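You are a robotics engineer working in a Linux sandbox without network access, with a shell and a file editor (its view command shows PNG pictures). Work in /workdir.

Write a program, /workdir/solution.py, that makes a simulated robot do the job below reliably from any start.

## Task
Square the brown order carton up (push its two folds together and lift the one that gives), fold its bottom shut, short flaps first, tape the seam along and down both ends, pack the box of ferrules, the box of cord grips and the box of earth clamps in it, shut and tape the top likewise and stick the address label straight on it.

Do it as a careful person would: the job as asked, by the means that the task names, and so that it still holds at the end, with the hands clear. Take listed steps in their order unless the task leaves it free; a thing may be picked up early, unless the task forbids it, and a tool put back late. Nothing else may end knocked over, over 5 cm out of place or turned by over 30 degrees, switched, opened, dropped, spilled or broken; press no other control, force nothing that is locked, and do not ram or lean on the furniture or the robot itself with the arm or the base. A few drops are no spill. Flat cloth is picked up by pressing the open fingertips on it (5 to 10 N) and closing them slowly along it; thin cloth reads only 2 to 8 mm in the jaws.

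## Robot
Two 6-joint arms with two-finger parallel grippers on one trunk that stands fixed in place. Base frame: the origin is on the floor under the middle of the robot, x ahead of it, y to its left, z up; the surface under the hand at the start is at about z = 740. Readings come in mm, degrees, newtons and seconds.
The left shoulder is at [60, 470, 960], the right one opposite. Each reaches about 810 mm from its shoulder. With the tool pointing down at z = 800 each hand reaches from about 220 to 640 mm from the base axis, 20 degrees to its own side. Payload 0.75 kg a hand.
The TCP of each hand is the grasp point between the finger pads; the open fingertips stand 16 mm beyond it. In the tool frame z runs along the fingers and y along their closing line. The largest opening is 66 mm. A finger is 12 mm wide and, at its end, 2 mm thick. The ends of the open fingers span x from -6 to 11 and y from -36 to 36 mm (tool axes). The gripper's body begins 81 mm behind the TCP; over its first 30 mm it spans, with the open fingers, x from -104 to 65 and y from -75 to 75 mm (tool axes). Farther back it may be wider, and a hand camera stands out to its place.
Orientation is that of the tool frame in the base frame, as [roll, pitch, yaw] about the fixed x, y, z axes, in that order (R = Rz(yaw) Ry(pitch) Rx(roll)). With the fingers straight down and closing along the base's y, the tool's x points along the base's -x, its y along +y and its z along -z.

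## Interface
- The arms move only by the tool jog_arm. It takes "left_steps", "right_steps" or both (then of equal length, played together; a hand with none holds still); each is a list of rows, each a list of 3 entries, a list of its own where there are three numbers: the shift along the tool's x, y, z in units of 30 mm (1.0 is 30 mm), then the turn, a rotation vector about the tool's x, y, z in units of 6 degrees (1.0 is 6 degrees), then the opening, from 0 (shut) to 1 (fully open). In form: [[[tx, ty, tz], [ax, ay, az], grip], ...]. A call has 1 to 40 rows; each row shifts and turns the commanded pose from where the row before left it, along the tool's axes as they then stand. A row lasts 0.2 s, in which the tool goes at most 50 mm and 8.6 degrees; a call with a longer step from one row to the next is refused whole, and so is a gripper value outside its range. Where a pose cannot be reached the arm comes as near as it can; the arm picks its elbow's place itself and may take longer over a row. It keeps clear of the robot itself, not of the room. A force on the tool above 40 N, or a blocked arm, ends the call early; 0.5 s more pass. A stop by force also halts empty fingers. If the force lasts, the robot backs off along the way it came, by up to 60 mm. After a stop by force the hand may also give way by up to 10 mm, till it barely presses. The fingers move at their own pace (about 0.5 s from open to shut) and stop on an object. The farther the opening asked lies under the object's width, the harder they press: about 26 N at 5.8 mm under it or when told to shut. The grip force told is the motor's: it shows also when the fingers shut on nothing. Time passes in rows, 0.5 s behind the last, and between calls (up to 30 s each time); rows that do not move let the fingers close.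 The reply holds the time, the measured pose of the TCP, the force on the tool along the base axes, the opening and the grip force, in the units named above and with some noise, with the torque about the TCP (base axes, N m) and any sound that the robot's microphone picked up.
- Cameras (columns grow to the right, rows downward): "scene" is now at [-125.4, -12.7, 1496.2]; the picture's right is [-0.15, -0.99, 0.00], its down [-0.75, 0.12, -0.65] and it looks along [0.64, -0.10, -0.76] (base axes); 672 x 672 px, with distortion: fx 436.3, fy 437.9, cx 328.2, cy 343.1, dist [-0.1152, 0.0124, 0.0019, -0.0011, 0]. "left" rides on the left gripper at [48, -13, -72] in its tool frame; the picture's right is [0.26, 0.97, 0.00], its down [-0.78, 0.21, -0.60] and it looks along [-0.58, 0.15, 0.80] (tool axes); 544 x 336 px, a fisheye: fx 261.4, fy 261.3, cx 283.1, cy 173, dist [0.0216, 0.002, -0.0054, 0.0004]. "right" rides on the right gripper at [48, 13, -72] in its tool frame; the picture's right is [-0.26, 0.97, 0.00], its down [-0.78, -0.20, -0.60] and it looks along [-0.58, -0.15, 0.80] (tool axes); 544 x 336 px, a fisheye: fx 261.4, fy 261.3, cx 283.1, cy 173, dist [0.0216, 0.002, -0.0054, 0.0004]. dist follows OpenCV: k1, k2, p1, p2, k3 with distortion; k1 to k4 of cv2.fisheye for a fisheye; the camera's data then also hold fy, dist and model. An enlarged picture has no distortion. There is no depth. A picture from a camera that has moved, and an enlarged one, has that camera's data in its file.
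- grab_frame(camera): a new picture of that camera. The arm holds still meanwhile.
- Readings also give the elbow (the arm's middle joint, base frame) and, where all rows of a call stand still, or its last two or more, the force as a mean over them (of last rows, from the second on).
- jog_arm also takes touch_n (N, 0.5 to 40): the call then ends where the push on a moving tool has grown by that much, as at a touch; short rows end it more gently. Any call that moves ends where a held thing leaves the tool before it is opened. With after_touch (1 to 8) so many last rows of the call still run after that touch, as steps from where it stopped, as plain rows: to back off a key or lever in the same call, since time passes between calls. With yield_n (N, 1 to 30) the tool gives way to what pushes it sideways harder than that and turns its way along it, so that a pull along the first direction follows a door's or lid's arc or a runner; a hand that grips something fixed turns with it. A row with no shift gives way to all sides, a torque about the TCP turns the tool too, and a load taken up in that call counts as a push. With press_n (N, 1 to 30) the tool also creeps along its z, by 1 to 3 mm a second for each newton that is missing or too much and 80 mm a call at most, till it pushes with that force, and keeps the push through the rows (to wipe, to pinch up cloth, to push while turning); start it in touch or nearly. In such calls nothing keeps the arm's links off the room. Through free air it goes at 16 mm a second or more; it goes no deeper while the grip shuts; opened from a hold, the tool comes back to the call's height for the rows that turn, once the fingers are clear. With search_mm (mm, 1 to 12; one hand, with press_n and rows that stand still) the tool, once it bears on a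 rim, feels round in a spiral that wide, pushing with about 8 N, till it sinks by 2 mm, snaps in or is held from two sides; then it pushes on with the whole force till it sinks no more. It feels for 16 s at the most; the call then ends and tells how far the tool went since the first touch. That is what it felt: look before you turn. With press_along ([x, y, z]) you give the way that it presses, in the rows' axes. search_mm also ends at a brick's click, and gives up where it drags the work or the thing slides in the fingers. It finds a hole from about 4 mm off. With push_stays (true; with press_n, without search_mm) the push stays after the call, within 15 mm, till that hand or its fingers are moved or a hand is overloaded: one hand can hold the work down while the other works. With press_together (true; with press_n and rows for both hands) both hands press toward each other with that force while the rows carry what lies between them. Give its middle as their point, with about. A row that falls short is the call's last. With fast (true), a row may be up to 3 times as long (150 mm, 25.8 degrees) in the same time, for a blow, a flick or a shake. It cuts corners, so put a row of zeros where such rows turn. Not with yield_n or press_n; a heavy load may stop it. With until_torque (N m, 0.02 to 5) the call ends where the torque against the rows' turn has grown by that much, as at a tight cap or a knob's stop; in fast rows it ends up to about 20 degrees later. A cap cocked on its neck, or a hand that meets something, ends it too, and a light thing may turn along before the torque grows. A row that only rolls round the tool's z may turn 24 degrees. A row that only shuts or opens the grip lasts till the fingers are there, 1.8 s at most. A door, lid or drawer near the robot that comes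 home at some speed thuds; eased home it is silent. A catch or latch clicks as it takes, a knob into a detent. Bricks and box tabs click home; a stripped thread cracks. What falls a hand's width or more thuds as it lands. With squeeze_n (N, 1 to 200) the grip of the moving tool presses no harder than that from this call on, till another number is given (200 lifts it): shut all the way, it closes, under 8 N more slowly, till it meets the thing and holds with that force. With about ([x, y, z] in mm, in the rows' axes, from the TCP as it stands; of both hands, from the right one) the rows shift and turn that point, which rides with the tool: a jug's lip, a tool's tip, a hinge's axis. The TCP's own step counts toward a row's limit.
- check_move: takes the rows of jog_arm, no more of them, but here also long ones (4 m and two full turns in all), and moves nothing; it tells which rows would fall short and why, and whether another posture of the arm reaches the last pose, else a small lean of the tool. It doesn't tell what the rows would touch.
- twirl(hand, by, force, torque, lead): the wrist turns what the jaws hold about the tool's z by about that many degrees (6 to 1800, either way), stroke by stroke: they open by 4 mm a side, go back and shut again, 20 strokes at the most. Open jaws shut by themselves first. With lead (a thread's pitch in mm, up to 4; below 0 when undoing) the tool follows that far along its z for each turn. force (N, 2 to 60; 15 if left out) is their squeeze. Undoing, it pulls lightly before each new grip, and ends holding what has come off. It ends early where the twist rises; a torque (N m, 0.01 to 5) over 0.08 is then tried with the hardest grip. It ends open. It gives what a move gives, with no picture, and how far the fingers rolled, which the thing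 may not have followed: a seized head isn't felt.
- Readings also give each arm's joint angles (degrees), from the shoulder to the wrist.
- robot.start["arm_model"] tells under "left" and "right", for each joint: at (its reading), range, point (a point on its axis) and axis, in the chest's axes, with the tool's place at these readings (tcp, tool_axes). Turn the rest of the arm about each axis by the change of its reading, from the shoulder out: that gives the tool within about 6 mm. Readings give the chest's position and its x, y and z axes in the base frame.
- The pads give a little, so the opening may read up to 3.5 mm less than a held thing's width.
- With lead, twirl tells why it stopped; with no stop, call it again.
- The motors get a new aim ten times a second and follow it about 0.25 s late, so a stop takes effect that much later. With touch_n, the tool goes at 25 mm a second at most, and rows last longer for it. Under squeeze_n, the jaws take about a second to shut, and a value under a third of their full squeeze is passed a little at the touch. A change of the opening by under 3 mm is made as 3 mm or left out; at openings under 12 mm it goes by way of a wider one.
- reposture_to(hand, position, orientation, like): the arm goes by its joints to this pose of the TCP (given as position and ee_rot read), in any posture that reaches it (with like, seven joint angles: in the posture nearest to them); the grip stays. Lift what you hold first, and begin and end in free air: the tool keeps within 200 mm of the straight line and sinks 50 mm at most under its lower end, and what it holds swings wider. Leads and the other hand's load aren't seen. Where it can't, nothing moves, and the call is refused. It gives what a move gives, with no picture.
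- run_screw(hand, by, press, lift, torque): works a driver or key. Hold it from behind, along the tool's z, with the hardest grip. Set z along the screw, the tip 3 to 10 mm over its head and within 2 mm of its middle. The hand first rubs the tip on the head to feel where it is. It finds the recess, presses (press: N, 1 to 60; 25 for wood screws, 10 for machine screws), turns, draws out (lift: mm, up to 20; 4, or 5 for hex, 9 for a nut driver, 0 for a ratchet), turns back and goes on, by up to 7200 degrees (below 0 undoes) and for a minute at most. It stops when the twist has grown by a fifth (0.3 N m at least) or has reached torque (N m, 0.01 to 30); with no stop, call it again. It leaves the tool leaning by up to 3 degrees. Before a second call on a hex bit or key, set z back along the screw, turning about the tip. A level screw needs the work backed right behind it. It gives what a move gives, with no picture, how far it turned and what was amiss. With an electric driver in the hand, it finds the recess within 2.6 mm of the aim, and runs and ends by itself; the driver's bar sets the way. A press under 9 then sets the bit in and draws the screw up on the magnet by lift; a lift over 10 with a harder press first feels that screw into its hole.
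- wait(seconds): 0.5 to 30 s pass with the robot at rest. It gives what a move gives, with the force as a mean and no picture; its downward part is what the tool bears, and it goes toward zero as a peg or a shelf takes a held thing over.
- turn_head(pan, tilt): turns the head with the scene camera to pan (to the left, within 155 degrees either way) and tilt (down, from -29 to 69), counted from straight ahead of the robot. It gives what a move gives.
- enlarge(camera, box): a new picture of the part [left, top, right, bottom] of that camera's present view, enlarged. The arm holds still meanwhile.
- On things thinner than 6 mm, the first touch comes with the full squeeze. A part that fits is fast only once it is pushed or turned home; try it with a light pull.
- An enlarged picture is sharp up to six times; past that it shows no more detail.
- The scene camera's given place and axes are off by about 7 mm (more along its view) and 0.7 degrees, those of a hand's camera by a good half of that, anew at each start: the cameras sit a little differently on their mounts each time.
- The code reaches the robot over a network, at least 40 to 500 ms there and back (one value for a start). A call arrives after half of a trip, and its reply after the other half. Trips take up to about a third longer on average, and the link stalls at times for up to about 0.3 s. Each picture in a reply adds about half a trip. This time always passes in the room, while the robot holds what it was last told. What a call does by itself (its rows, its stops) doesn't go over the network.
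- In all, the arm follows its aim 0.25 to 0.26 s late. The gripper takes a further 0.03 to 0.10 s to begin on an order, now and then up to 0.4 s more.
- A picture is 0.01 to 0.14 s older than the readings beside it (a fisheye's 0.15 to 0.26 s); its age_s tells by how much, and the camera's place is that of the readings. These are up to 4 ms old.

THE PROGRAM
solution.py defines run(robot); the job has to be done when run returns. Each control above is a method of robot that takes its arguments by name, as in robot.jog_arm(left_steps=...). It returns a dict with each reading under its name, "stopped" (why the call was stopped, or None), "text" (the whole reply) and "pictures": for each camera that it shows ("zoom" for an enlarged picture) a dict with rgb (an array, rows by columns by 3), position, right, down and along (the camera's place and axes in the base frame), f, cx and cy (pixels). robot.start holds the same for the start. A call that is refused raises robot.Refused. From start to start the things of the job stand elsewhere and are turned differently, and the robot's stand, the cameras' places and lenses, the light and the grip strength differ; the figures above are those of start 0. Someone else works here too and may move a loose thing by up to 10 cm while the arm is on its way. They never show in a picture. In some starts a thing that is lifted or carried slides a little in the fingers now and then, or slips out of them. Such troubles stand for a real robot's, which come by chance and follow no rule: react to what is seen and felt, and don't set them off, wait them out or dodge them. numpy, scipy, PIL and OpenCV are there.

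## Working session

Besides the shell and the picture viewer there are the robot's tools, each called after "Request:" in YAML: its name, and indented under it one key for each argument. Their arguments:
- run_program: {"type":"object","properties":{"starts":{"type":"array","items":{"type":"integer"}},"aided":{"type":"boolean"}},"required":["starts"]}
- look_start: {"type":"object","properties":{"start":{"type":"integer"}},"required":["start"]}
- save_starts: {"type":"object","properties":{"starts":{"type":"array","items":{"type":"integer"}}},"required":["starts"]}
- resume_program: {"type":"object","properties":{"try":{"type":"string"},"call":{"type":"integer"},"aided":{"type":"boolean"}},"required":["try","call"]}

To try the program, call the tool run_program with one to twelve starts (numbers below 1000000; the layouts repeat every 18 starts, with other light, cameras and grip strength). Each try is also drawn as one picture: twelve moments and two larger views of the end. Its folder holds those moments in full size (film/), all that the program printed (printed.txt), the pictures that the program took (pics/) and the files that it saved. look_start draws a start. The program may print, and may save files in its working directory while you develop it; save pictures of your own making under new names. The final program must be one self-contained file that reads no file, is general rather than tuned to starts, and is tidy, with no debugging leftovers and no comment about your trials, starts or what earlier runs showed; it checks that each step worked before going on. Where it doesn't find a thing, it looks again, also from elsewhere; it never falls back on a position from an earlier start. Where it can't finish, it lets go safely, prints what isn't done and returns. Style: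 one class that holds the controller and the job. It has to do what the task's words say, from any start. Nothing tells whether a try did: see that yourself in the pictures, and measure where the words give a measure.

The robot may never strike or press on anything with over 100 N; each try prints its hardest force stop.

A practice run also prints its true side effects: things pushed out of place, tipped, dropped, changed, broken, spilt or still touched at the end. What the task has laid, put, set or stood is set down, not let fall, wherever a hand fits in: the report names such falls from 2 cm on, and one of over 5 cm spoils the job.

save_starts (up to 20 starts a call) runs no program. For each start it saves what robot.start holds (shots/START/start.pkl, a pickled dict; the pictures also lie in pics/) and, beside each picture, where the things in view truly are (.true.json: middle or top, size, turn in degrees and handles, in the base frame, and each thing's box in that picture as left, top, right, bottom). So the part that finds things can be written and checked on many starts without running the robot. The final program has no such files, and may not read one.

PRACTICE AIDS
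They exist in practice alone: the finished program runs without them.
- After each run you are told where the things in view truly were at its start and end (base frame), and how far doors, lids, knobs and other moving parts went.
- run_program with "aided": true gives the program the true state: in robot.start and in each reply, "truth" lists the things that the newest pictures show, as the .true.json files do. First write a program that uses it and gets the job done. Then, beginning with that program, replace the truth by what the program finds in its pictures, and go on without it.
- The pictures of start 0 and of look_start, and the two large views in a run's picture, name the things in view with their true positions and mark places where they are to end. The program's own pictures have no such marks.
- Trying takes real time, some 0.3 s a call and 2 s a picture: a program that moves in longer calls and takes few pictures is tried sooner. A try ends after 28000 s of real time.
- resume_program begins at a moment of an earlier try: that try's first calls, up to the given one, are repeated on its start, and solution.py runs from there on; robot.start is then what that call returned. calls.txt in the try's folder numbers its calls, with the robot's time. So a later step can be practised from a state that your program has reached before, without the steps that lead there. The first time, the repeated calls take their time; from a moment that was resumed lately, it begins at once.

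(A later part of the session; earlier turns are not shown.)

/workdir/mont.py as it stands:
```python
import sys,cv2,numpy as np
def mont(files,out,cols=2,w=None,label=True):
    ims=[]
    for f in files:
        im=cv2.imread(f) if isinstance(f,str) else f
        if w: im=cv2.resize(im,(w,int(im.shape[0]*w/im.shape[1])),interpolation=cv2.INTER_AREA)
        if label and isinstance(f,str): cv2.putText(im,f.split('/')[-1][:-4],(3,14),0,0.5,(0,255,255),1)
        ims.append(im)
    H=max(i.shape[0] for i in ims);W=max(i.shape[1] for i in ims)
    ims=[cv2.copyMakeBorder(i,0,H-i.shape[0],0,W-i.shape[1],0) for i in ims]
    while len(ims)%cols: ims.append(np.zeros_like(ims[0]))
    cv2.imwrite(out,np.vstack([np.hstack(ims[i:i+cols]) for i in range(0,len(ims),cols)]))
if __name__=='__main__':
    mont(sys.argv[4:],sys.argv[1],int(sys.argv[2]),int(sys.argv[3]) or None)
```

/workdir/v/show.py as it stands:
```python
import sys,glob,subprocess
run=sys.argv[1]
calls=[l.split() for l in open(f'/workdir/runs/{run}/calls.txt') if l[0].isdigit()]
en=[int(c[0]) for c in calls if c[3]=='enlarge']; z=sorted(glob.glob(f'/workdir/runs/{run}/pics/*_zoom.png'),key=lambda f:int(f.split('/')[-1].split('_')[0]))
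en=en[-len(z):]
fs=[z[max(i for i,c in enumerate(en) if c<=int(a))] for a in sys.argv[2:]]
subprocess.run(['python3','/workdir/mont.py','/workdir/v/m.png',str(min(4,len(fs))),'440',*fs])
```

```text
truly, at the start (base frame, mm): brown order carton middle [474.0, -39.0, 742.0], turned -89.0 degrees; box of ferrules middle [340.0, 184.0, 765.0], turned -87.0 degrees; brown order carton inside top [424.0, -40.0, 813.0], turned -89.0 degrees; box of cord grips middle [432.0, 184.0, 766.0], turned -94.0 degrees; box of earth clamps middle [524.0, 184.0, 764.0], turned -88.0 degrees; address label middle [536.0, 334.0, 815.0], turned -87.0 degrees; order tray middle [432.0, 184.0, 745.0], turned -90.0 degrees; label feeder middle [569.0, 336.0, 777.0], turned -87.0 degrees; brown order carton left bottom flap middle [386.0, -10.0, 748.0], turned to 0.0 degrees (shut 90.0, open 0.0); brown order carton front bottom flap middle [382.0, -40.0, 742.0], turned to 0.0 degrees (shut 90.0, open 0.0); brown order carton left wall middle [473.0, -9.0, 748.0], turned to 2.0 degrees (shut 90.0, open 0.0); brown order carton back bottom flap middle [384.0, -180.0, 751.0], turned to 0.0 degrees (shut 90.0, open 0.0); brown order carton left top flap middle [561.0, -8.0, 748.0], turned to 0.0 degrees (shut 90.0, open 0.0); brown order carton back wall middle [475.0, -179.0, 751.0], turned to 178.0 degrees (shut 90.0, open 0.0); brown order carton front top flap middle [565.0, -38.0, 742.0], turned to 0.0 degrees (shut 90.0, open 0.0); brown order carton back top flap middle [566.0, -178.0, 751.0], turned to 0.0 degrees (shut 90.0, open 0.0)
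truly, at the end (base frame, mm): brown order carton middle [358.0, -76.0, 797.0], turned -7.0 degrees; box of ferrules middle [426.0, -149.0, 768.0], turned -95.0 degrees; box of cord grips middle [369.0, -133.0, 768.0], turned 86.0 degrees; box of earth clamps middle [305.0, -139.0, 767.0], turned 85.0 degrees; address label middle [356.0, -112.0, 855.0], turned -99.0 degrees; green tape gun middle [441.0, -364.0, 769.0], turned 12.0 degrees; brown order carton back top flap middle [352.0, -184.0, 853.0], turned to 89.4 degrees (shut 90.0, open 0.0); brown order carton back wall middle [348.0, -220.0, 797.0], turned to 92.7 degrees (shut 90.0, open 0.0); brown order carton left top flap middle [287.0, -139.0, 849.0], turned to 90.0 degrees (shut 90.0, open 0.0); brown order carton right top flap middle [419.0, -157.0, 849.0], turned to 90.0 degrees (shut 90.0, open 0.0); label feeder middle [569.0, 336.0, 777.0], turned -87.0 degrees; brown order carton front top flap middle [354.0, -112.0, 853.0], turned to 90.3 degrees (shut 90.0, open 0.0); brown order carton left wall middle [252.0, -137.0, 797.0], turned to 87.3 degrees (shut 90.0, open 0.0); brown order carton back bottom flap middle [352.0, -184.0, 742.0], turned to 90.0 degrees (shut 90.0, open 0.0); orange work t-shirt middle [623.0, 569.0, 780.0], its own corners (two of the hem, then the upper outer ends) [[501.0, 572.0, 742.0], [632.0, 581.0, 742.0], [525.0, 456.0, 749.0], [538.0, 633.0, 741.0]], the middle of its top edge [738.0, 543.0, 745.0], 14% lying open; brown order carton right wall middle [454.0, -160.0, 797.0], turned to 87.3 degrees (shut 90.0, open 0.0)
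truly, parts that move: brown order carton left bottom flap turns from 90 (shut) to 0 (open) degrees: 0 at the start, 0 to 163.4 on the way, 89.7 at the end; brown order carton front bottom flap turns from 90 (shut) to 0 (open) degrees: 0 at the start, 0 to 90.4 on the way, 90 at the end; brown order carton left wall turns from 90 (shut) to 0 (open) degrees: 2 at the start, 2 to 135 on the way, 87.3 at the end; brown order carton back bottom flap turns from 90 (shut) to 0 (open) degrees: 0 at the start, -10.7 to 90.4 on the way, 90 at the end; brown order carton left top flap turns from 90 (shut) to 0 (open) degrees: 0 at the start, -4.7 to 150.4 on the way, 90 at the end; brown order carton back wall turns from 90 (shut) to 0 (open) degrees: 178 at the start, 45 to 178 on the way, 92.7 at the end; brown order carton front top flap turns from 90 (shut) to 0 (open) degrees: 0 at the start, 0 to 90.5 on the way, 90.3 at the end; brown order carton back top flap turns from 90 (shut) to 0 (open) degrees: 0 at the start, -0.7 to 90.3 on the way, 89.4 at the end
stage 16 real 2415

start 40: the program ran to its end; ended at 1724 s after 799 calls; force stops 0; side effects: none; picture: runs/104_start40/film.png
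truly, at the start (base frame, mm): box of ferrules middle [399.0, 15.0, 765.0], turned -87.0 degrees; brown order carton inside top [464.0, -185.0, 813.0], turned -88.0 degrees; box of cord grips middle [491.0, 15.0, 766.0], turned -94.0 degrees; box of earth clamps middle [583.0, 15.0, 764.0], turned -88.0 degrees; address label middle [609.0, 163.0, 815.0], turned -86.0 degrees; order tray middle [491.0, 15.0, 745.0], turned -90.0 degrees; brown order carton left bottom flap middle [425.0, -156.0, 748.0], turned to 0.0 degrees (shut 90.0, open 0.0); brown order carton front bottom flap middle [422.0, -186.0, 742.0], turned to 0.0 degrees (shut 90.0, open 0.0); brown order carton back bottom flap middle [426.0, -326.0, 751.0], turned to 0.0 degrees (shut 90.0, open 0.0); brown order carton left wall middle [512.0, -153.0, 748.0], turned to 2.0 degrees (shut 90.0, open 0.0); brown order carton back wall middle [517.0, -323.0, 751.0], turned to 178.0 degrees (shut 90.0, open 0.0); label feeder middle [642.0, 166.0, 777.0], turned -86.0 degrees; brown order carton left top flap middle [600.0, -151.0, 748.0], turned to 0.0 degrees (shut 90.0, open 0.0); brown order carton front top flap middle [604.0, -181.0, 742.0], turned to 0.0 degrees (shut 90.0, open 0.0); brown order carton back top flap middle [608.0, -321.0, 751.0], turned to 0.0 degrees (shut 90.0, open 0.0)
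truly, at the end (base frame, mm): brown order carton middle [394.0, -92.0, 797.0], turned -11.0 degrees; box of ferrules middle [453.0, -192.0, 768.0], turned 81.0 degrees; brown order carton inside top [381.0, -162.0, 748.0], turned -11.0 degrees; box of cord grips middle [397.0, -187.0, 768.0], turned 81.0 degrees; box of earth clamps middle [337.0, -165.0, 767.0], turned 80.0 degrees; address label middle [389.0, -129.0, 855.0], turned -104.0 degrees; brown order carton back top flap middle [377.0, -198.0, 853.0], turned to 89.6 degrees (shut 90.0, open 0.0); brown order carton back wall middle [371.0, -233.0, 797.0], turned to 91.5 degrees (shut 90.0, open 0.0); brown order carton left top flap middle [318.0, -149.0, 849.0], turned to 90.0 degrees (shut 90.0, open 0.0); brown order carton right top flap middle [447.0, -176.0, 849.0], turned to 90.0 degrees (shut 90.0, open 0.0); brown order carton front top flap middle [388.0, -127.0, 853.0], turned to 90.3 degrees (shut 90.0, open 0.0); brown order carton left wall middle [282.0, -143.0, 797.0], turned to 88.5 degrees (shut 90.0, open 0.0); brown order carton back bottom flap middle [377.0, -198.0, 742.0], turned to 90.0 degrees (shut 90.0, open 0.0); green tape gun middle [586.0, -547.0, 769.0], turned 8.0 degrees; brown order carton right wall middle [482.0, -182.0, 797.0], turned to 88.5 degrees (shut 90.0, open 0.0)
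truly, parts that move: brown order carton left bottom flap turns from 90 (shut) to 0 (open) degrees: 0 at the start, 0 to 162 on the way, 89.7 at the end; brown order carton front bottom flap turns from 90 (shut) to 0 (open) degrees: 0 at the start, 0 to 90.7 on the way, 90 at the end; brown order carton back bottom flap turns from 90 (shut) to 0 (open) degrees: 0 at the start, -9.2 to 91.2 on the way, 90 at the end; brown order carton left wall turns from 90 (shut) to 0 (open) degrees: 2 at the start, 2 to 135.1 on the way, 88.5 at the end; brown order carton back wall turns from 90 (shut) to 0 (open) degrees: 178 at the start, 45 to 178 on the way, 91.5 at the end; brown order carton left top flap turns from 90 (shut) to 0 (open) degrees: 0 at the start, 0 to 150.1 on the way, 90 at the end; brown order carton front top flap turns from 90 (shut) to 0 (open) degrees: 0 at the start, -8 to 90.8 on the way, 90.3 at the end; brown order carton back top flap turns from 90 (shut) to 0 (open) degrees: 0 at the start, 0 to 90.5 on the way, 89.6 at the end
stage 16 real 2776

start 42: the program ran to its end; ended at 800 s after 373 calls; force stops 0; side effects: none; picture: runs/104_start42/film.png
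truly, at the start (base frame, mm): brown order carton middle [427.0, -99.0, 742.0], turned -91.0 degrees; box of ferrules middle [524.0, 105.0, 765.0], turned 97.0 degrees; brown order carton inside top [377.0, -98.0, 813.0], turned -91.0 degrees; box of cord grips middle [432.0, 98.0, 766.0], turned 90.0 degrees; box of earth clamps middle [340.0, 91.0, 764.0], turned 96.0 degrees; address label middle [454.0, 275.0, 815.0], turned -91.0 degrees; order tray middle [432.0, 98.0, 745.0], turned 94.0 degrees; label feeder middle [487.0, 274.0, 777.0], turned -91.0 degrees; brown order carton left bottom flap middle [340.0, -67.0, 748.0], turned to 0.0 degrees (shut 90.0, open 0.0); brown order carton front bottom flap middle [336.0, -97.0, 742.0], turned to 0.0 degrees (shut 90.0, open 0.0); brown order carton left wall middle [428.0, -69.0, 748.0], turned to 2.0 degrees (shut 90.0, open 0.0); brown order carton back bottom flap middle [332.0, -237.0, 751.0], turned to 0.0 degrees (shut 90.0, open 0.0); brown order carton back wall middle [424.0, -239.0, 751.0], turned to 178.0 degrees (shut 90.0, open 0.0); brown order carton left top flap middle [515.0, -71.0, 748.0], turned to 0.0 degrees (shut 90.0, open 0.0); brown order carton front top flap middle [518.0, -101.0, 742.0], turned to 0.0 degrees (shut 90.0, open 0.0); brown order carton back top flap middle [515.0, -241.0, 751.0], turned to 0.0 degrees (shut 90.0, open 0.0)
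truly, at the end (base frame, mm): brown order carton middle [326.0, -247.0, 797.0], turned 180.0 degrees; box of ferrules middle [471.0, -41.0, 761.0], turned 112.0 degrees; brown order carton inside top [326.0, -175.0, 748.0], turned 180.0 degrees; box of cord grips middle [432.0, 98.0, 766.0], turned 90.0 degrees; box of earth clamps middle [340.0, 91.0, 764.0], turned 96.0 degrees; address label middle [454.0, 275.0, 815.0], turned -91.0 degrees; brown order carton front top flap middle [326.0, -247.0, 889.0], turned to 0.1 degrees (shut 90.0, open 0.0); green tape gun middle [410.0, -470.0, 769.0], turned 7.0 degrees; brown order carton right top flap middle [221.0, -175.0, 885.0], turned to 0.0 degrees (shut 90.0, open 0.0); brown order carton left top flap middle [424.0, -175.0, 885.0], turned to 0.0 degrees (shut 90.0, open 0.0); label feeder middle [487.0, 274.0, 777.0], turned -91.0 degrees; brown order carton back top flap middle [319.0, -104.0, 889.0], turned to 1.5 degrees (shut 90.0, open 0.0); orange work t-shirt middle [573.0, 519.0, 780.0], its own corners (two of the hem, then the upper outer ends) [[451.0, 522.0, 742.0], [582.0, 531.0, 742.0], [475.0, 406.0, 749.0], [488.0, 583.0, 741.0]], the middle of its top edge [688.0, 493.0, 745.0], 14% lying open; brown order carton right wall middle [221.0, -175.0, 797.0], turned to 87.2 degrees (shut 90.0, open 0.0); brown order carton front bottom flap middle [326.0, -211.0, 742.0], turned to 90.0 degrees (shut 90.0, open 0.0); brown order carton left wall middle [424.0, -175.0, 797.0], turned to 87.2 degrees (shut 90.0, open 0.0)
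truly, parts that move: brown order carton left bottom flap turns from 90 (shut) to 0 (open) degrees: 0 at the start, 0 to 162.9 on the way, 92.6 at the end; brown order carton front bottom flap turns from 90 (shut) to 0 (open) degrees: 0 at the start, 0 to 90.5 on the way, 90 at the end; brown order carton left wall turns from 90 (shut) to 0 (open) degrees: 2 at the start, 2 to 135 on the way, 87.2 at the end; brown order carton back bottom flap turns from 90 (shut) to 0 (open) degrees: 0 at the start, -10.8 to 90.9 on the way, 90.4 at the end; brown order carton back wall turns from 90 (shut) to 0 (open) degrees: 178 at the start, 45 to 178 on the way, 92.8 at the end; brown order carton left top flap turns from 90 (shut) to 0 (open) degrees: 0 at the start, 0 to 0 on the way, 0 at the end; brown order carton front top flap turns from 90 (shut) to 0 (open) degrees: 0 at the start, -0.4 to 7.8 on the way, 0.1 at the end; brown order carton back top flap turns from 90 (shut) to 0 (open) degrees: 0 at the start, 0 to 5 on the way, 1.5 at the end
stage 8 real 1355
FAILED #361 the box of ferrules is out of reach [('pack', 1718), ('take_box', 1636), ('approach', 522), ('plan
FAILED #368 the box of ferrules is out of reach [('hand_over', 1683), ('take_box', 1636), ('approach', 522), (
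FAILED #373 the box of ferrules is out of reach [('hand_over', 1683), ('take_box', 1636), ('approach', 522), (

start 44: the program ran to its end; ended at 1479 s after 677 calls; force stops 0; side effects: none; picture: runs/104_start44/film.png
truly, at the start (base frame, mm): brown order carton middle [483.0, -46.0, 742.0], turned -95.0 degrees; box of ferrules middle [349.0, 167.0, 765.0], turned -83.0 degrees; brown order carton inside top [433.0, -42.0, 813.0], turned -95.0 degrees; box of cord grips middle [441.0, 173.0, 766.0], turned -90.0 degrees; box of earth clamps middle [533.0, 178.0, 764.0], turned -84.0 degrees; address label middle [542.0, 338.0, 815.0], turned -90.0 degrees; brown order carton front bottom flap middle [392.0, -38.0, 742.0], turned to 0.0 degrees (shut 90.0, open 0.0); brown order carton left bottom flap middle [398.0, -8.0, 748.0], turned to 0.0 degrees (shut 90.0, open 0.0); brown order carton back bottom flap middle [379.0, -177.0, 751.0], turned to 0.0 degrees (shut 90.0, open 0.0); brown order carton left wall middle [485.0, -16.0, 748.0], turned to 2.0 degrees (shut 90.0, open 0.0); brown order carton back wall middle [470.0, -186.0, 751.0], turned to 178.0 degrees (shut 90.0, open 0.0); label feeder middle [575.0, 338.0, 777.0], turned -90.0 degrees; order tray middle [441.0, 173.0, 745.0], turned -86.0 degrees; brown order carton left top flap middle [573.0, -25.0, 748.0], turned to 0.0 degrees (shut 90.0, open 0.0); brown order carton front top flap middle [574.0, -55.0, 742.0], turned to 0.0 degrees (shut 90.0, open 0.0); brown order carton back top flap middle [560.0, -194.0, 751.0], turned to 0.0 degrees (shut 90.0, open 0.0)
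truly, at the end (base frame, mm): brown order carton middle [352.0, -77.0, 797.0], turned -7.0 degrees; box of ferrules middle [418.0, -148.0, 768.0], turned -98.0 degrees; box of cord grips middle [361.0, -132.0, 768.0], turned 82.0 degrees; box of earth clamps middle [300.0, -138.0, 767.0], turned 85.0 degrees; address label middle [352.0, -116.0, 855.0], turned -99.0 degrees; brown order carton back top flap middle [344.0, -184.0, 853.0], turned to 89.5 degrees (shut 90.0, open 0.0); green tape gun middle [484.0, -438.0, 769.0], turned 1.0 degrees; brown order carton back wall middle [340.0, -220.0, 797.0], turned to 92.2 degrees (shut 90.0, open 0.0); brown order carton right top flap middle [411.0, -158.0, 849.0], turned to 90.0 degrees (shut 90.0, open 0.0); brown order carton left top flap middle [280.0, -139.0, 849.0], turned to 90.0 degrees (shut 90.0, open 0.0); brown order carton front top flap middle [348.0, -112.0, 853.0], turned to 90.3 degrees (shut 90.0, open 0.0); label feeder middle [575.0, 338.0, 777.0], turned -90.0 degrees; brown order carton left wall middle [245.0, -136.0, 797.0], turned to 87.8 degrees (shut 90.0, open 0.0); brown order carton right wall middle [447.0, -161.0, 797.0], turned to 87.8 degrees (shut 90.0, open 0.0); brown order carton back bottom flap middle [344.0, -184.0, 742.0], turned to 90.0 degrees (shut 90.0, open 0.0); orange work t-shirt middle [623.0, 569.0, 780.0], its own corners (two of the hem, then the upper outer ends) [[501.0, 572.0, 742.0], [632.0, 581.0, 742.0], [525.0, 456.0, 749.0], [538.0, 633.0, 741.0]], the middle of its top edge [738.0, 543.0, 745.0], 14% lying open
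truly, parts that move: brown order carton front bottom flap turns from 90 (shut) to 0 (open) degrees: 0 at the start, 0 to 90.5 on the way, 90 at the end; brown order carton left bottom flap turns from 90 (shut) to 0 (open) degrees: 0 at the start, 0 to 161.6 on the way, 89.7 at the end; brown order carton back bottom flap turns from 90 (shut) to 0 (open) degrees: 0 at the start, -9.9 to 90.8 on the way, 90 at the end; brown order carton left wall turns from 90 (shut) to 0 (open) degrees: 2 at the start, 2 to 135 on the way, 87.8 at the end; brown order carton back wall turns from 90 (shut) to 0 (open) degrees: 178 at the start, 45 to 178 on the way, 92.2 at the end; brown order carton left top flap turns from 90 (shut) to 0 (open) degrees: 0 at the start, -3.1 to 150.2 on the way, 90 at the end; brown order carton front top flap turns from 90 (shut) to 0 (open) degrees: 0 at the start, -0.4 to 90.6 on the way, 90.3 at the end; brown order carton back top flap turns from 90 (shut) to 0 (open) degrees: 0 at the start, -1.4 to 90.4 on the way, 89.5 at the end
stage 16 real 2415

start 46: the program ran to its end; ended at 1663 s after 730 calls; force stops 0; side effects: none; picture: runs/104_start46/film.png
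truly, at the start (base frame, mm): box of ferrules middle [359.0, 42.0, 765.0], turned -88.0 degrees; brown order carton inside top [331.0, -151.0, 813.0], turned -91.0 degrees; box of cord grips middle [451.0, 41.0, 766.0], turned -95.0 degrees; box of earth clamps middle [543.0, 40.0, 764.0], turned -89.0 degrees; address label middle [509.0, 208.0, 815.0], turned -97.0 degrees; brown order carton left wall middle [382.0, -122.0, 748.0], turned to 2.0 degrees (shut 90.0, open 0.0); brown order carton left bottom flap middle [294.0, -120.0, 748.0], turned to 0.0 degrees (shut 90.0, open 0.0); brown order carton left top flap middle [469.0, -124.0, 748.0], turned to 0.0 degrees (shut 90.0, open 0.0); brown order carton back wall middle [378.0, -292.0, 751.0], turned to 178.0 degrees (shut 90.0, open 0.0); brown order carton front bottom flap middle [290.0, -150.0, 742.0], turned to 0.0 degrees (shut 90.0, open 0.0); brown order carton front top flap middle [472.0, -154.0, 742.0], turned to 0.0 degrees (shut 90.0, open 0.0); brown order carton back bottom flap middle [286.0, -290.0, 751.0], turned to 0.0 degrees (shut 90.0, open 0.0); brown order carton back top flap middle [469.0, -294.0, 751.0], turned to 0.0 degrees (shut 90.0, open 0.0); order tray middle [451.0, 41.0, 745.0], turned -91.0 degrees; orange work t-shirt middle [573.0, 469.0, 780.0], its own corners (two of the hem, then the upper outer ends) [[451.0, 472.0, 742.0], [582.0, 481.0, 742.0], [475.0, 356.0, 749.0], [488.0, 533.0, 741.0]], the middle of its top edge [688.0, 443.0, 745.0], 14% lying open; carton leaflet middle [750.0, -195.0, 873.0], turned -96.0 degrees
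truly, at the end (base frame, mm): brown order carton middle [366.0, -108.0, 797.0], turned -8.0 degrees; box of ferrules middle [430.0, -199.0, 768.0], turned 83.0 degrees; brown order carton inside top [356.0, -179.0, 748.0], turned -8.0 degrees; box of cord grips middle [371.0, -198.0, 768.0], turned 83.0 degrees; box of earth clamps middle [307.0, -185.0, 767.0], turned 83.0 degrees; address label middle [359.0, -147.0, 855.0], turned -99.0 degrees; brown order carton back top flap middle [352.0, -215.0, 853.0], turned to 89.9 degrees (shut 90.0, open 0.0); brown order carton back wall middle [348.0, -250.0, 797.0], turned to 90.6 degrees (shut 90.0, open 0.0); green tape gun middle [484.0, -534.0, 769.0], turned -2.0 degrees; brown order carton left top flap middle [291.0, -170.0, 847.0], turned to 92.9 degrees (shut 90.0, open 0.0); brown order carton right top flap middle [422.0, -188.0, 848.0], turned to 92.2 degrees (shut 90.0, open 0.0); brown order carton front top flap middle [361.0, -143.0, 853.0], turned to 90.5 degrees (shut 90.0, open 0.0); orange work t-shirt middle [573.0, 469.0, 780.0], its own corners (two of the hem, then the upper outer ends) [[451.0, 472.0, 742.0], [582.0, 481.0, 742.0], [475.0, 356.0, 749.0], [488.0, 533.0, 741.0]], the middle of its top edge [688.0, 443.0, 745.0], 14% lying open; brown order carton left wall middle [256.0, -166.0, 797.0], turned to 89.4 degrees (shut 90.0, open 0.0); brown order carton right wall middle [457.0, -193.0, 797.0], turned to 89.4 degrees (shut 90.0, open 0.0); brown order carton back bottom flap middle [352.0, -215.0, 742.0], turned to 90.0 degrees (shut 90.0, open 0.0)
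truly, parts that move: brown order carton left wall turns from 90 (shut) to 0 (open) degrees: 2 at the start, 2 to 135.1 on the way, 89.4 at the end; brown order carton left bottom flap turns from 90 (shut) to 0 (open) degrees: 0 at the start, 0 to 161.6 on the way, 89.7 at the end; brown order carton left top flap turns from 90 (shut) to 0 (open) degrees: 0 at the start, -1.2 to 150.4 on the way, 92.9 at the end; brown order carton back wall turns from 90 (shut) to 0 (open) degrees: 178 at the start, 45 to 178 on the way, 90.6 at the end; brown order carton front bottom flap turns from 90 (shut) to 0 (open) degrees: 0 at the start, 0 to 91.3 on the way, 90 at the end; brown order carton front top flap turns from 90 (shut) to 0 (open) degrees: 0 at the start, -7.3 to 91.2 on the way, 90.5 at the end; brown order carton back bottom flap turns from 90 (shut) to 0 (open) degrees: 0 at the start, -11.4 to 91.7 on the way, 90 at the end; brown order carton back top flap turns from 90 (shut) to 0 (open) degrees: 0 at the start, 0 to 91 on the way, 89.9 at the end
stage 16 real 2488

start 49: the program ran to its end; ended at 1158 s after 509 calls; force stops 0; side effects: none; picture: runs/104_start49/film.png
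truly, at the start (base frame, mm): box of ferrules middle [285.0, -22.0, 765.0], turned -88.0 degrees; brown order carton inside top [345.0, -223.0, 813.0], turned -111.0 degrees; box of cord grips middle [377.0, -23.0, 766.0], turned -95.0 degrees; box of earth clamps middle [469.0, -24.0, 764.0], turned -89.0 degrees; address label middle [437.0, 147.0, 815.0], turned -96.0 degrees; brown order carton back wall middle [340.0, -372.0, 751.0], turned to 178.0 degrees (shut 90.0, open 0.0); brown order carton back top flap middle [425.0, -405.0, 751.0], turned to 0.0 degrees (shut 90.0, open 0.0); brown order carton back bottom flap middle [255.0, -338.0, 751.0], turned to 0.0 degrees (shut 90.0, open 0.0); brown order carton left wall middle [402.0, -213.0, 748.0], turned to 2.0 degrees (shut 90.0, open 0.0); brown order carton front top flap middle [476.0, -275.0, 742.0], turned to 0.0 degrees (shut 90.0, open 0.0); brown order carton left top flap middle [483.0, -245.0, 748.0], turned to 0.0 degrees (shut 90.0, open 0.0); brown order carton front bottom flap middle [306.0, -208.0, 742.0], turned to 0.0 degrees (shut 90.0, open 0.0); brown order carton left bottom flap middle [321.0, -181.0, 748.0], turned to 0.0 degrees (shut 90.0, open 0.0); order tray middle [377.0, -23.0, 745.0], turned -91.0 degrees; green tape gun middle [345.0, -597.0, 769.0], turned 10.0 degrees; label feeder middle [470.0, 143.0, 777.0], turned -96.0 degrees
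truly, at the end (base frame, mm): brown order carton middle [345.0, -271.0, 866.0], turned -11.0 degrees; box of ferrules middle [284.0, -23.0, 765.0], turned -86.0 degrees; brown order carton inside top [359.0, -200.0, 916.0], turned -11.0 degrees; box of cord grips middle [377.0, -23.0, 766.0], turned -95.0 degrees; box of earth clamps middle [469.0, -24.0, 764.0], turned -89.0 degrees; address label middle [437.0, 147.0, 815.0], turned -96.0 degrees; brown order carton front bottom flap middle [352.0, -236.0, 923.0], turned to 89.3 degrees (shut 90.0, open 0.0); brown order carton left bottom flap middle [297.0, -189.0, 918.0], turned to 90.6 degrees (shut 90.0, open 0.0); brown order carton right bottom flap middle [427.0, -212.0, 917.0], turned to 92.1 degrees (shut 90.0, open 0.0); brown order carton back bottom flap middle [372.0, -166.0, 922.0], turned to 90.4 degrees (shut 90.0, open 0.0); brown order carton left wall middle [262.0, -181.0, 866.0], turned to 87.2 degrees (shut 90.0, open 0.0); brown order carton front top flap middle [345.0, -271.0, 775.0], turned to -0.3 degrees (shut 90.0, open 0.0); brown order carton right wall middle [462.0, -220.0, 866.0], turned to 87.2 degrees (shut 90.0, open 0.0); orange work t-shirt middle [523.0, 369.0, 780.0], its own corners (two of the hem, then the upper outer ends) [[401.0, 372.0, 742.0], [532.0, 381.0, 742.0], [425.0, 256.0, 749.0], [438.0, 433.0, 741.0]], the middle of its top edge [638.0, 343.0, 745.0], 14% lying open; green tape gun middle [531.0, -315.0, 767.0], turned -76.0 degrees; brown order carton back wall middle [379.0, -131.0, 866.0], turned to 92.8 degrees (shut 90.0, open 0.0)
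truly, parts that move: brown order carton back wall turns from 90 (shut) to 0 (open) degrees: 178 at the start, 45 to 178 on the way, 92.8 at the end; brown order carton back top flap turns from 90 (shut) to 0 (open) degrees: 0 at the start, -2.2 to 3.3 on the way, 2 at the end; brown order carton back bottom flap turns from 90 (shut) to 0 (open) degrees: 0 at the start, -9.6 to 90.4 on the way, 90.4 at the end; brown order carton left wall turns from 90 (shut) to 0 (open) degrees: 2 at the start, 2 to 135.1 on the way, 87.2 at the end; brown order carton front top flap turns from 90 (shut) to 0 (open) degrees: 0 at the start, -0.3 to 6 on the way, -0.3 at the end; brown order carton left top flap turns from 90 (shut) to 0 (open) degrees: 0 at the start, 0 to 0 on the way, 0 at the end; brown order carton front bottom flap turns from 90 (shut) to 0 (open) degrees: 0 at the start, 0 to 90.4 on the way, 89.3 at the end; brown order carton left bottom flap turns from 90 (shut) to 0 (open) degrees: 0 at the start, 0 to 157.4 on the way, 90.6 at the end
stage 6 real 1995
FAILED #494 the tape gun is not to be seen [('put_gun_back', 1358), ('see_gun', 1285)]
FAILED #507 the tape gun is not to be seen [('tape', 1439), ('lay_strip', 1417), ('take_gun', 1289), ('see_gun
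FAILED #509 the tape does not cover the seam and its end [('tape', 1443)]

start 51: the program ran to its end; ended at 1862 s after 765 calls; force stops 0; side effects: none; picture: runs/104_start51/film.png
truly, at the start (base frame, mm): brown order carton middle [522.0, -154.0, 742.0], turned -102.0 degrees; box of ferrules middle [364.0, 34.0, 765.0], turned 1.0 degrees; brown order carton inside top [473.0, -144.0, 813.0], turned -102.0 degrees; box of cord grips middle [367.0, 126.0, 766.0], turned -6.0 degrees; box of earth clamps middle [371.0, 218.0, 764.0], turned 0.0 degrees; address label middle [555.0, 249.0, 815.0], turned -101.0 degrees; order tray middle [367.0, 126.0, 745.0], turned -2.0 degrees; brown order carton back bottom flap middle [403.0, -272.0, 751.0], turned to 0.0 degrees (shut 90.0, open 0.0); brown order carton front bottom flap middle [433.0, -135.0, 742.0], turned to 0.0 degrees (shut 90.0, open 0.0); brown order carton left bottom flap middle [443.0, -106.0, 748.0], turned to 0.0 degrees (shut 90.0, open 0.0); label feeder middle [587.0, 243.0, 777.0], turned -101.0 degrees; brown order carton back wall middle [492.0, -291.0, 751.0], turned to 178.0 degrees (shut 90.0, open 0.0); brown order carton left wall middle [528.0, -125.0, 748.0], turned to 2.0 degrees (shut 90.0, open 0.0); brown order carton back top flap middle [582.0, -311.0, 751.0], turned to 0.0 degrees (shut 90.0, open 0.0); brown order carton left top flap middle [614.0, -144.0, 748.0], turned to 0.0 degrees (shut 90.0, open 0.0); brown order carton front top flap middle [611.0, -174.0, 742.0], turned to 0.0 degrees (shut 90.0, open 0.0)
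truly, at the end (base frame, mm): brown order carton middle [364.0, -99.0, 797.0], turned -9.0 degrees; box of ferrules middle [429.0, -195.0, 768.0], turned -96.0 degrees; brown order carton inside top [353.0, -170.0, 748.0], turned -9.0 degrees; box of cord grips middle [373.0, -190.0, 768.0], turned -96.0 degrees; box of earth clamps middle [311.0, -173.0, 767.0], turned -98.0 degrees; address label middle [362.0, -138.0, 855.0], turned -101.0 degrees; brown order carton back top flap middle [354.0, -207.0, 853.0], turned to 89.3 degrees (shut 90.0, open 0.0); green tape gun middle [445.0, -513.0, 769.0], turned 7.0 degrees; brown order carton back wall middle [349.0, -242.0, 797.0], turned to 92.7 degrees (shut 90.0, open 0.0); brown order carton right top flap middle [422.0, -182.0, 849.0], turned to 90.0 degrees (shut 90.0, open 0.0); brown order carton left top flap middle [291.0, -159.0, 849.0], turned to 90.0 degrees (shut 90.0, open 0.0); brown order carton front top flap middle [359.0, -135.0, 853.0], turned to 90.3 degrees (shut 90.0, open 0.0); brown order carton left wall middle [256.0, -156.0, 797.0], turned to 87.3 degrees (shut 90.0, open 0.0); brown order carton right wall middle [457.0, -186.0, 797.0], turned to 87.3 degrees (shut 90.0, open 0.0); brown order carton back bottom flap middle [354.0, -207.0, 742.0], turned to 90.0 degrees (shut 90.0, open 0.0); orange work t-shirt middle [623.0, 469.0, 780.0], its own corners (two of the hem, then the upper outer ends) [[501.0, 472.0, 742.0], [632.0, 481.0, 742.0], [525.0, 356.0, 749.0], [538.0, 533.0, 741.0]], the middle of its top edge [738.0, 443.0, 745.0], 14% lying open
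truly, parts that move: brown order carton back bottom flap turns from 90 (shut) to 0 (open) degrees: 0 at the start, -9.6 to 90.8 on the way, 90 at the end; brown order carton front bottom flap turns from 90 (shut) to 0 (open) degrees: 0 at the start, 0 to 90.4 on the way, 90 at the end; brown order carton left bottom flap turns from 90 (shut) to 0 (open) degrees: 0 at the start, 0 to 157.9 on the way, 89.7 at the end; brown order carton back wall turns from 90 (shut) to 0 (open) degrees: 178 at the start, 45 to 178 on the way, 92.7 at the end; brown order carton left wall turns from 90 (shut) to 0 (open) degrees: 2 at the start, 2 to 135.1 on the way, 87.3 at the end; brown order carton back top flap turns from 90 (shut) to 0 (open) degrees: 0 at the start, -0.1 to 90.3 on the way, 89.3 at the end; brown order carton left top flap turns from 90 (shut) to 0 (open) degrees: 0 at the start, -0.7 to 150.4 on the way, 90 at the end; brown order carton front top flap turns from 90 (shut) to 0 (open) degrees: 0 at the start, -8.9 to 90.4 on the way, 90.3 at the end
stage 16 real 2658
```

```bash
cd /workdir; ./lg 104_start42 "turning it over done" 22 150; echo; ./lg 104_start49 "turning it round done" 60 175 | grep -v "roll\|legs" | head -20; grep -h "^FAILED\|held thing" runs/104_start*/log.txt | cut -c1-100 | sed 's/#[0-9]*//' | sort | uniq -c
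```

```text
== turning it over done: call 344 t=754
 #345 upright [ 328.5 -176.9] yaw -0.1 ang 93 [0 0 0 0] q0.45 f0 | err [ 5.9 142.1] -0.1 th 87.2 fB90
 #346 ferrules q0.80 [530. 101.9] (array([ 6. , -3.1]), -1)
 #347 ferrules q0.79 [530. 101.9] (array([ 6. , -3.1]), -1)
 #349 ferrules q0.67 [530. 102.4] (array([ 6. , -2.6]), 0)
 #361 ferrules q0.65 [473.5 -42.5] (array([ 2.5, -1.5]), -1)
FAILED #361 the box of ferrules is out of reach [('pack', 1718), ('take_box', 1636), ('approach', 522), ('plan', 1632)]
 #361 L [ 301.6 469.3 1056. ] err [ 0.5 -0.7 0.6] [ 0.1 -0.2 -0.1] w 66.0 0.1 q [ 0 -22 110 0 92 0]
 #361 R [ 301.4 -468.6 1058.4] err [0.4 1.4 3. ] [ 0.2 -0.5 0.2] w 66.0 0.0 q [ 0 -22 110 0 92 0]
 #362 upright [ 328.5 -176.9] yaw 0.1 ang 93 [0 0 0 0] q0.45 f0 | err [ 5.9 142.1] 0.1 th 87.2 fB90
 #363 ferrules q0.66 [473.5 -42.5] (array([ 2.5, -1.5]), -1)
 #364 ferrules q0.66 [473.5 -42.5] (array([ 2.5, -1.5]), -1)
 #366 ferrules q0.47 [473.5 -42.5] (array([ 2.5, -1.5]), 0)
 #367 ferrules q0.27 [386.5 206.4] (array([-84.5, 247.4]), -20)
 #368 ferrules q0.60 [ 662.5 -142. ] (array([ 191.5, -101. ]), -23)
FAILED #368 the box of ferrules is out of reach [('hand_over', 1683), ('take_box', 1636), ('approach', 522), ('plan', 1632)]
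 #368 L [464.5 -27.4 828.1] err [-2.7 -0.8 0. ] [ 0.3 -0.1 -0.4] w 66.0 0.1 q [ 47 45 69 20 36 -35]
 #368 R [ 301.4 -468.6 1058.4] err [0.4 1.4 3. ] [ 0.2 -0.5 0.2] w 66.0 0.0 q [ 0 -22 110 0 92 0]
 #371 upright [ 328.5 -176.9] yaw 0.1 ang 93 [0 0 0 0] q0.45 f0 | err [ 5.9 142.1] 0.1 th 87.2 fB90
 #372 ferrules q0.61 [ 660.5 -142. ] (array([ 189.5, -101. ]), -24)
 #373 ferrules q0.63 [ 660.5 -142. ] (array([ 189.5, -101. ]), -24)
FAILED #373 the box of ferrules is out of reach [('hand_over', 1683), ('take_box', 1636), ('approach', 522), ('plan', 1632)]

== turning it round done: call 427 t=981
 tape False
 tape False
 ! #487 heard: thud | stopped in row 39 (right hand): the held thing left the tool
 #489 hold [-31. -17. -6.5] 42.0 w 0.0 
FAILED #489 the tape gun is not in the hand as it should be [('tape', 1439), ('lay_strip', 1430), ('see_hold', 1337)]
 #489 L [ 371.5 -152.3 928. ] err [-2.2 4.3 -0.5] [0.4 0.4 0.1] w 0.0 17.4 q [55 43 72 83 29 84]
 #489 R [ 414.4 -380.2 1088.2] err [-4.4 3.4 8.5] [-4.1 -3.2 6.5] w 0.0 17.2 q [ -8 -18 114 45 65 93]
FAILED #494 the tape gun is not to be seen [('put_gun_back', 1358), ('see_gun', 1285)]
 tape False
FAILED #507 the tape gun is not to be seen [('tape', 1439), ('lay_strip', 1417), ('take_gun', 1289), ('see_gun', 1285)]
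 #507 L [ 297. 474.3 1053.3] err [-4.1 4.3 -2.1] [-5.4 -1.8 0.8] w 66.0 0.0 q [ -6 -24 112 6 91 -5]
 #507 R [ 300.7 -472.9 1055.3] err [-0.3 -2.9 -0.1] [-0.2 0.3 0. ] w 66.0 0.1 q [ -1 -22 110 0 92 -1]
 tape True
 tape False
FAILED #509 the tape does not cover the seam and its end [('tape', 1443)]
 #509 L [ 297. 474.3 1053.3] err [-4.1 4.3 -2.1] [-5.4 -1.8 0.8] w 66.0 0.0 q [ -6 -24 112 6 91 -5]
 #509 R [ 300.7 -472.9 1055.3] err [-0.3 -2.9 -0.1] [-0.2 0.3 0. ] w 66.0 0.1 q [ -1 -22 110 0 92 -1]
      1    !  heard: thud | stopped in row 39 (right hand): the held thing left the tool
      2    !  stopped in row 1 (right hand): the held thing left the tool
      7    !  stopped in row 10 (right hand): the held thing left the tool
      1    !  stopped in row 2 (right hand): the held thing left the tool
      1    !  stopped in row 4 (right hand): the held thing left the tool
      1    !  stopped in row 5 (right hand): the held thing left the tool
      1    !  stopped in row 8 (right hand): the held thing left the tool
     12    !  stopped in row 9 (right hand): the held thing left the tool
      1 FAILED  a hand was stopped [('square', 1082), ('push_folds', 1065), ('move', 412)]
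      2 FAILED  the box of ferrules is out of reach [('hand_over', 1683), ('take_box', 1636), ('approach
      1 FAILED  the box of ferrules is out of reach [('pack', 1718), ('take_box', 1636), ('approach', 52
      1 FAILED  the carton is not square [('square', 1085)]
      2 FAILED  the tape does not cover the seam and its end [('tape', 1443)]
      1 FAILED  the tape gun is not in the hand as it should be [('tape', 1439), ('lay_strip', 1418), ('
      1 FAILED  the tape gun is not in the hand as it should be [('tape', 1439), ('lay_strip', 1430), ('
      1 FAILED  the tape gun is not to be seen [('put_gun_back', 1358), ('see_gun', 1285)]
      1 FAILED  the tape gun is not to be seen [('tape', 1439), ('lay_strip', 1417), ('take_gun', 1289),
```

```bash
cd /workdir && grep -c FAILED runs/104_start*/log.txt | sed 's/runs.104_start//; s/.log.txt//' | tr '\n' ' '; echo; ./lg 104_start49 "turning it round done" 40 150 | cut -c1-150| head -32 | awk 'NR<8 || NR>18'; sed -n '/^48[3-9] /p' runs/104_start49/calls.txt; python3 v/show.py 104_start49 486 489 >/dev/null; cp v/m.png v/m1.png; python3 v/show.py 104_start42 346 361 368 > /dev/null; python3 mont.py v/m.png 1 1100 v/m1.png v/m.png
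```

```text
20:0 25:0 27:1 32:0 34:0 35:0 40:0 42:3 44:0 46:0 49:7 51:0 
== turning it round done: call 427 t=981
 #428 legs [ 344.9 -245.7] yaw -6.5 ang 88 [90 90 90 90] q0.49 f0 | err [ 17.3 141.2] 0.5 th 87.2 bB90 fB90 lB91 rB92
 tape False
 #429 legs [ 344.9 -245.7] yaw -6.5 ang 88 [90 90 90 90] q0.49 f0 | err [ 17.3 141.2] 0.5 th 87.2 bB90 fB90 lB91 rB92
 #433 legs [ 344.9 -245.7] yaw -6.3 ang 88 [90 90 90 90] q0.49 f0 | err [ 17.3 141.2] 0.7 th 87.2 bB90 fB90 lB91 rB92
 #447 legs [ 364.6 -204.2] yaw -10.9 ang 87 [90 90 90 90] q0.48 f0 | err [ 31. 139.2] 0.1 th 87.2 bB90 fB90 lB91 rB92
 #459 hold [-31. -17. -6.5] 42.0 w 21.8 true tip [-31.2 -16.6 -11.1] lean 42.3 roller err [ 0.5 -3.4 -0.7]
 #480 roll [-115.8 -55.7 4. -0. ] miss [4.7 1.9 3.5] w 22.8 []
 #481 roll [-115.8 -62.7 4. -0. ] miss [5.4 2.4 3.7] w 23.0 []
 #486 legs [ 361.6 -203.5] yaw -11.8 ang 89 [90 90 90 90] q0.36 f0 | err [ 27. 139.8] -0.8 th 87.2 bB90 fB89 lB91 rB92
 tape False
 ! #487 heard: thud | stopped in row 39 (right hand): the held thing left the tool
 #489 hold [-31. -17. -6.5] 42.0 w 0.0 
FAILED #489 the tape gun is not in the hand as it should be [('tape', 1439), ('lay_strip', 1430), ('see_hold', 1337)]
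 #489 L [ 371.5 -152.3 928. ] err [-2.2 4.3 -0.5] [0.4 0.4 0.1] w 0.0 17.4 q [55 43 72 83 29 84]
 #489 R [ 414.4 -380.2 1088.2] err [-4.4 3.4 8.5] [-4.1 -3.2 6.5] w 0.0 17.2 q [ -8 -18 114 45 65 93]
FAILED #494 the tape gun is not to be seen [('put_gun_back', 1358), ('see_gun', 1285)]
 #496 legs [ 362.9 -202. ] yaw -11.2 ang 88 [90 90 90 90] q0.39 f0 | err [ 28.3 140.3] -0.2 th 87.2 bB90 fB89 lB91 rB92
 tape False
 #497 legs [ 362.2 -202. ] yaw -10.9 ang 89 [90 90 90 90] q0.39 f0 | err [ 27.6 140.3] 0.1 th 87.2 bB90 fB89 lB91 rB92
FAILED #507 the tape gun is not to be seen [('tape', 1439), ('lay_strip', 1417), ('take_gun', 1289), ('see_gun', 1285)]
483 1105.4 s reposture_to
484 1114.2 s jog_arm
485 1118.4 s jog_arm
486 1118.6 s enlarge
487 1128.4 s jog_arm
488 1130.0 s jog_arm
489 1130.2 s enlarge
```

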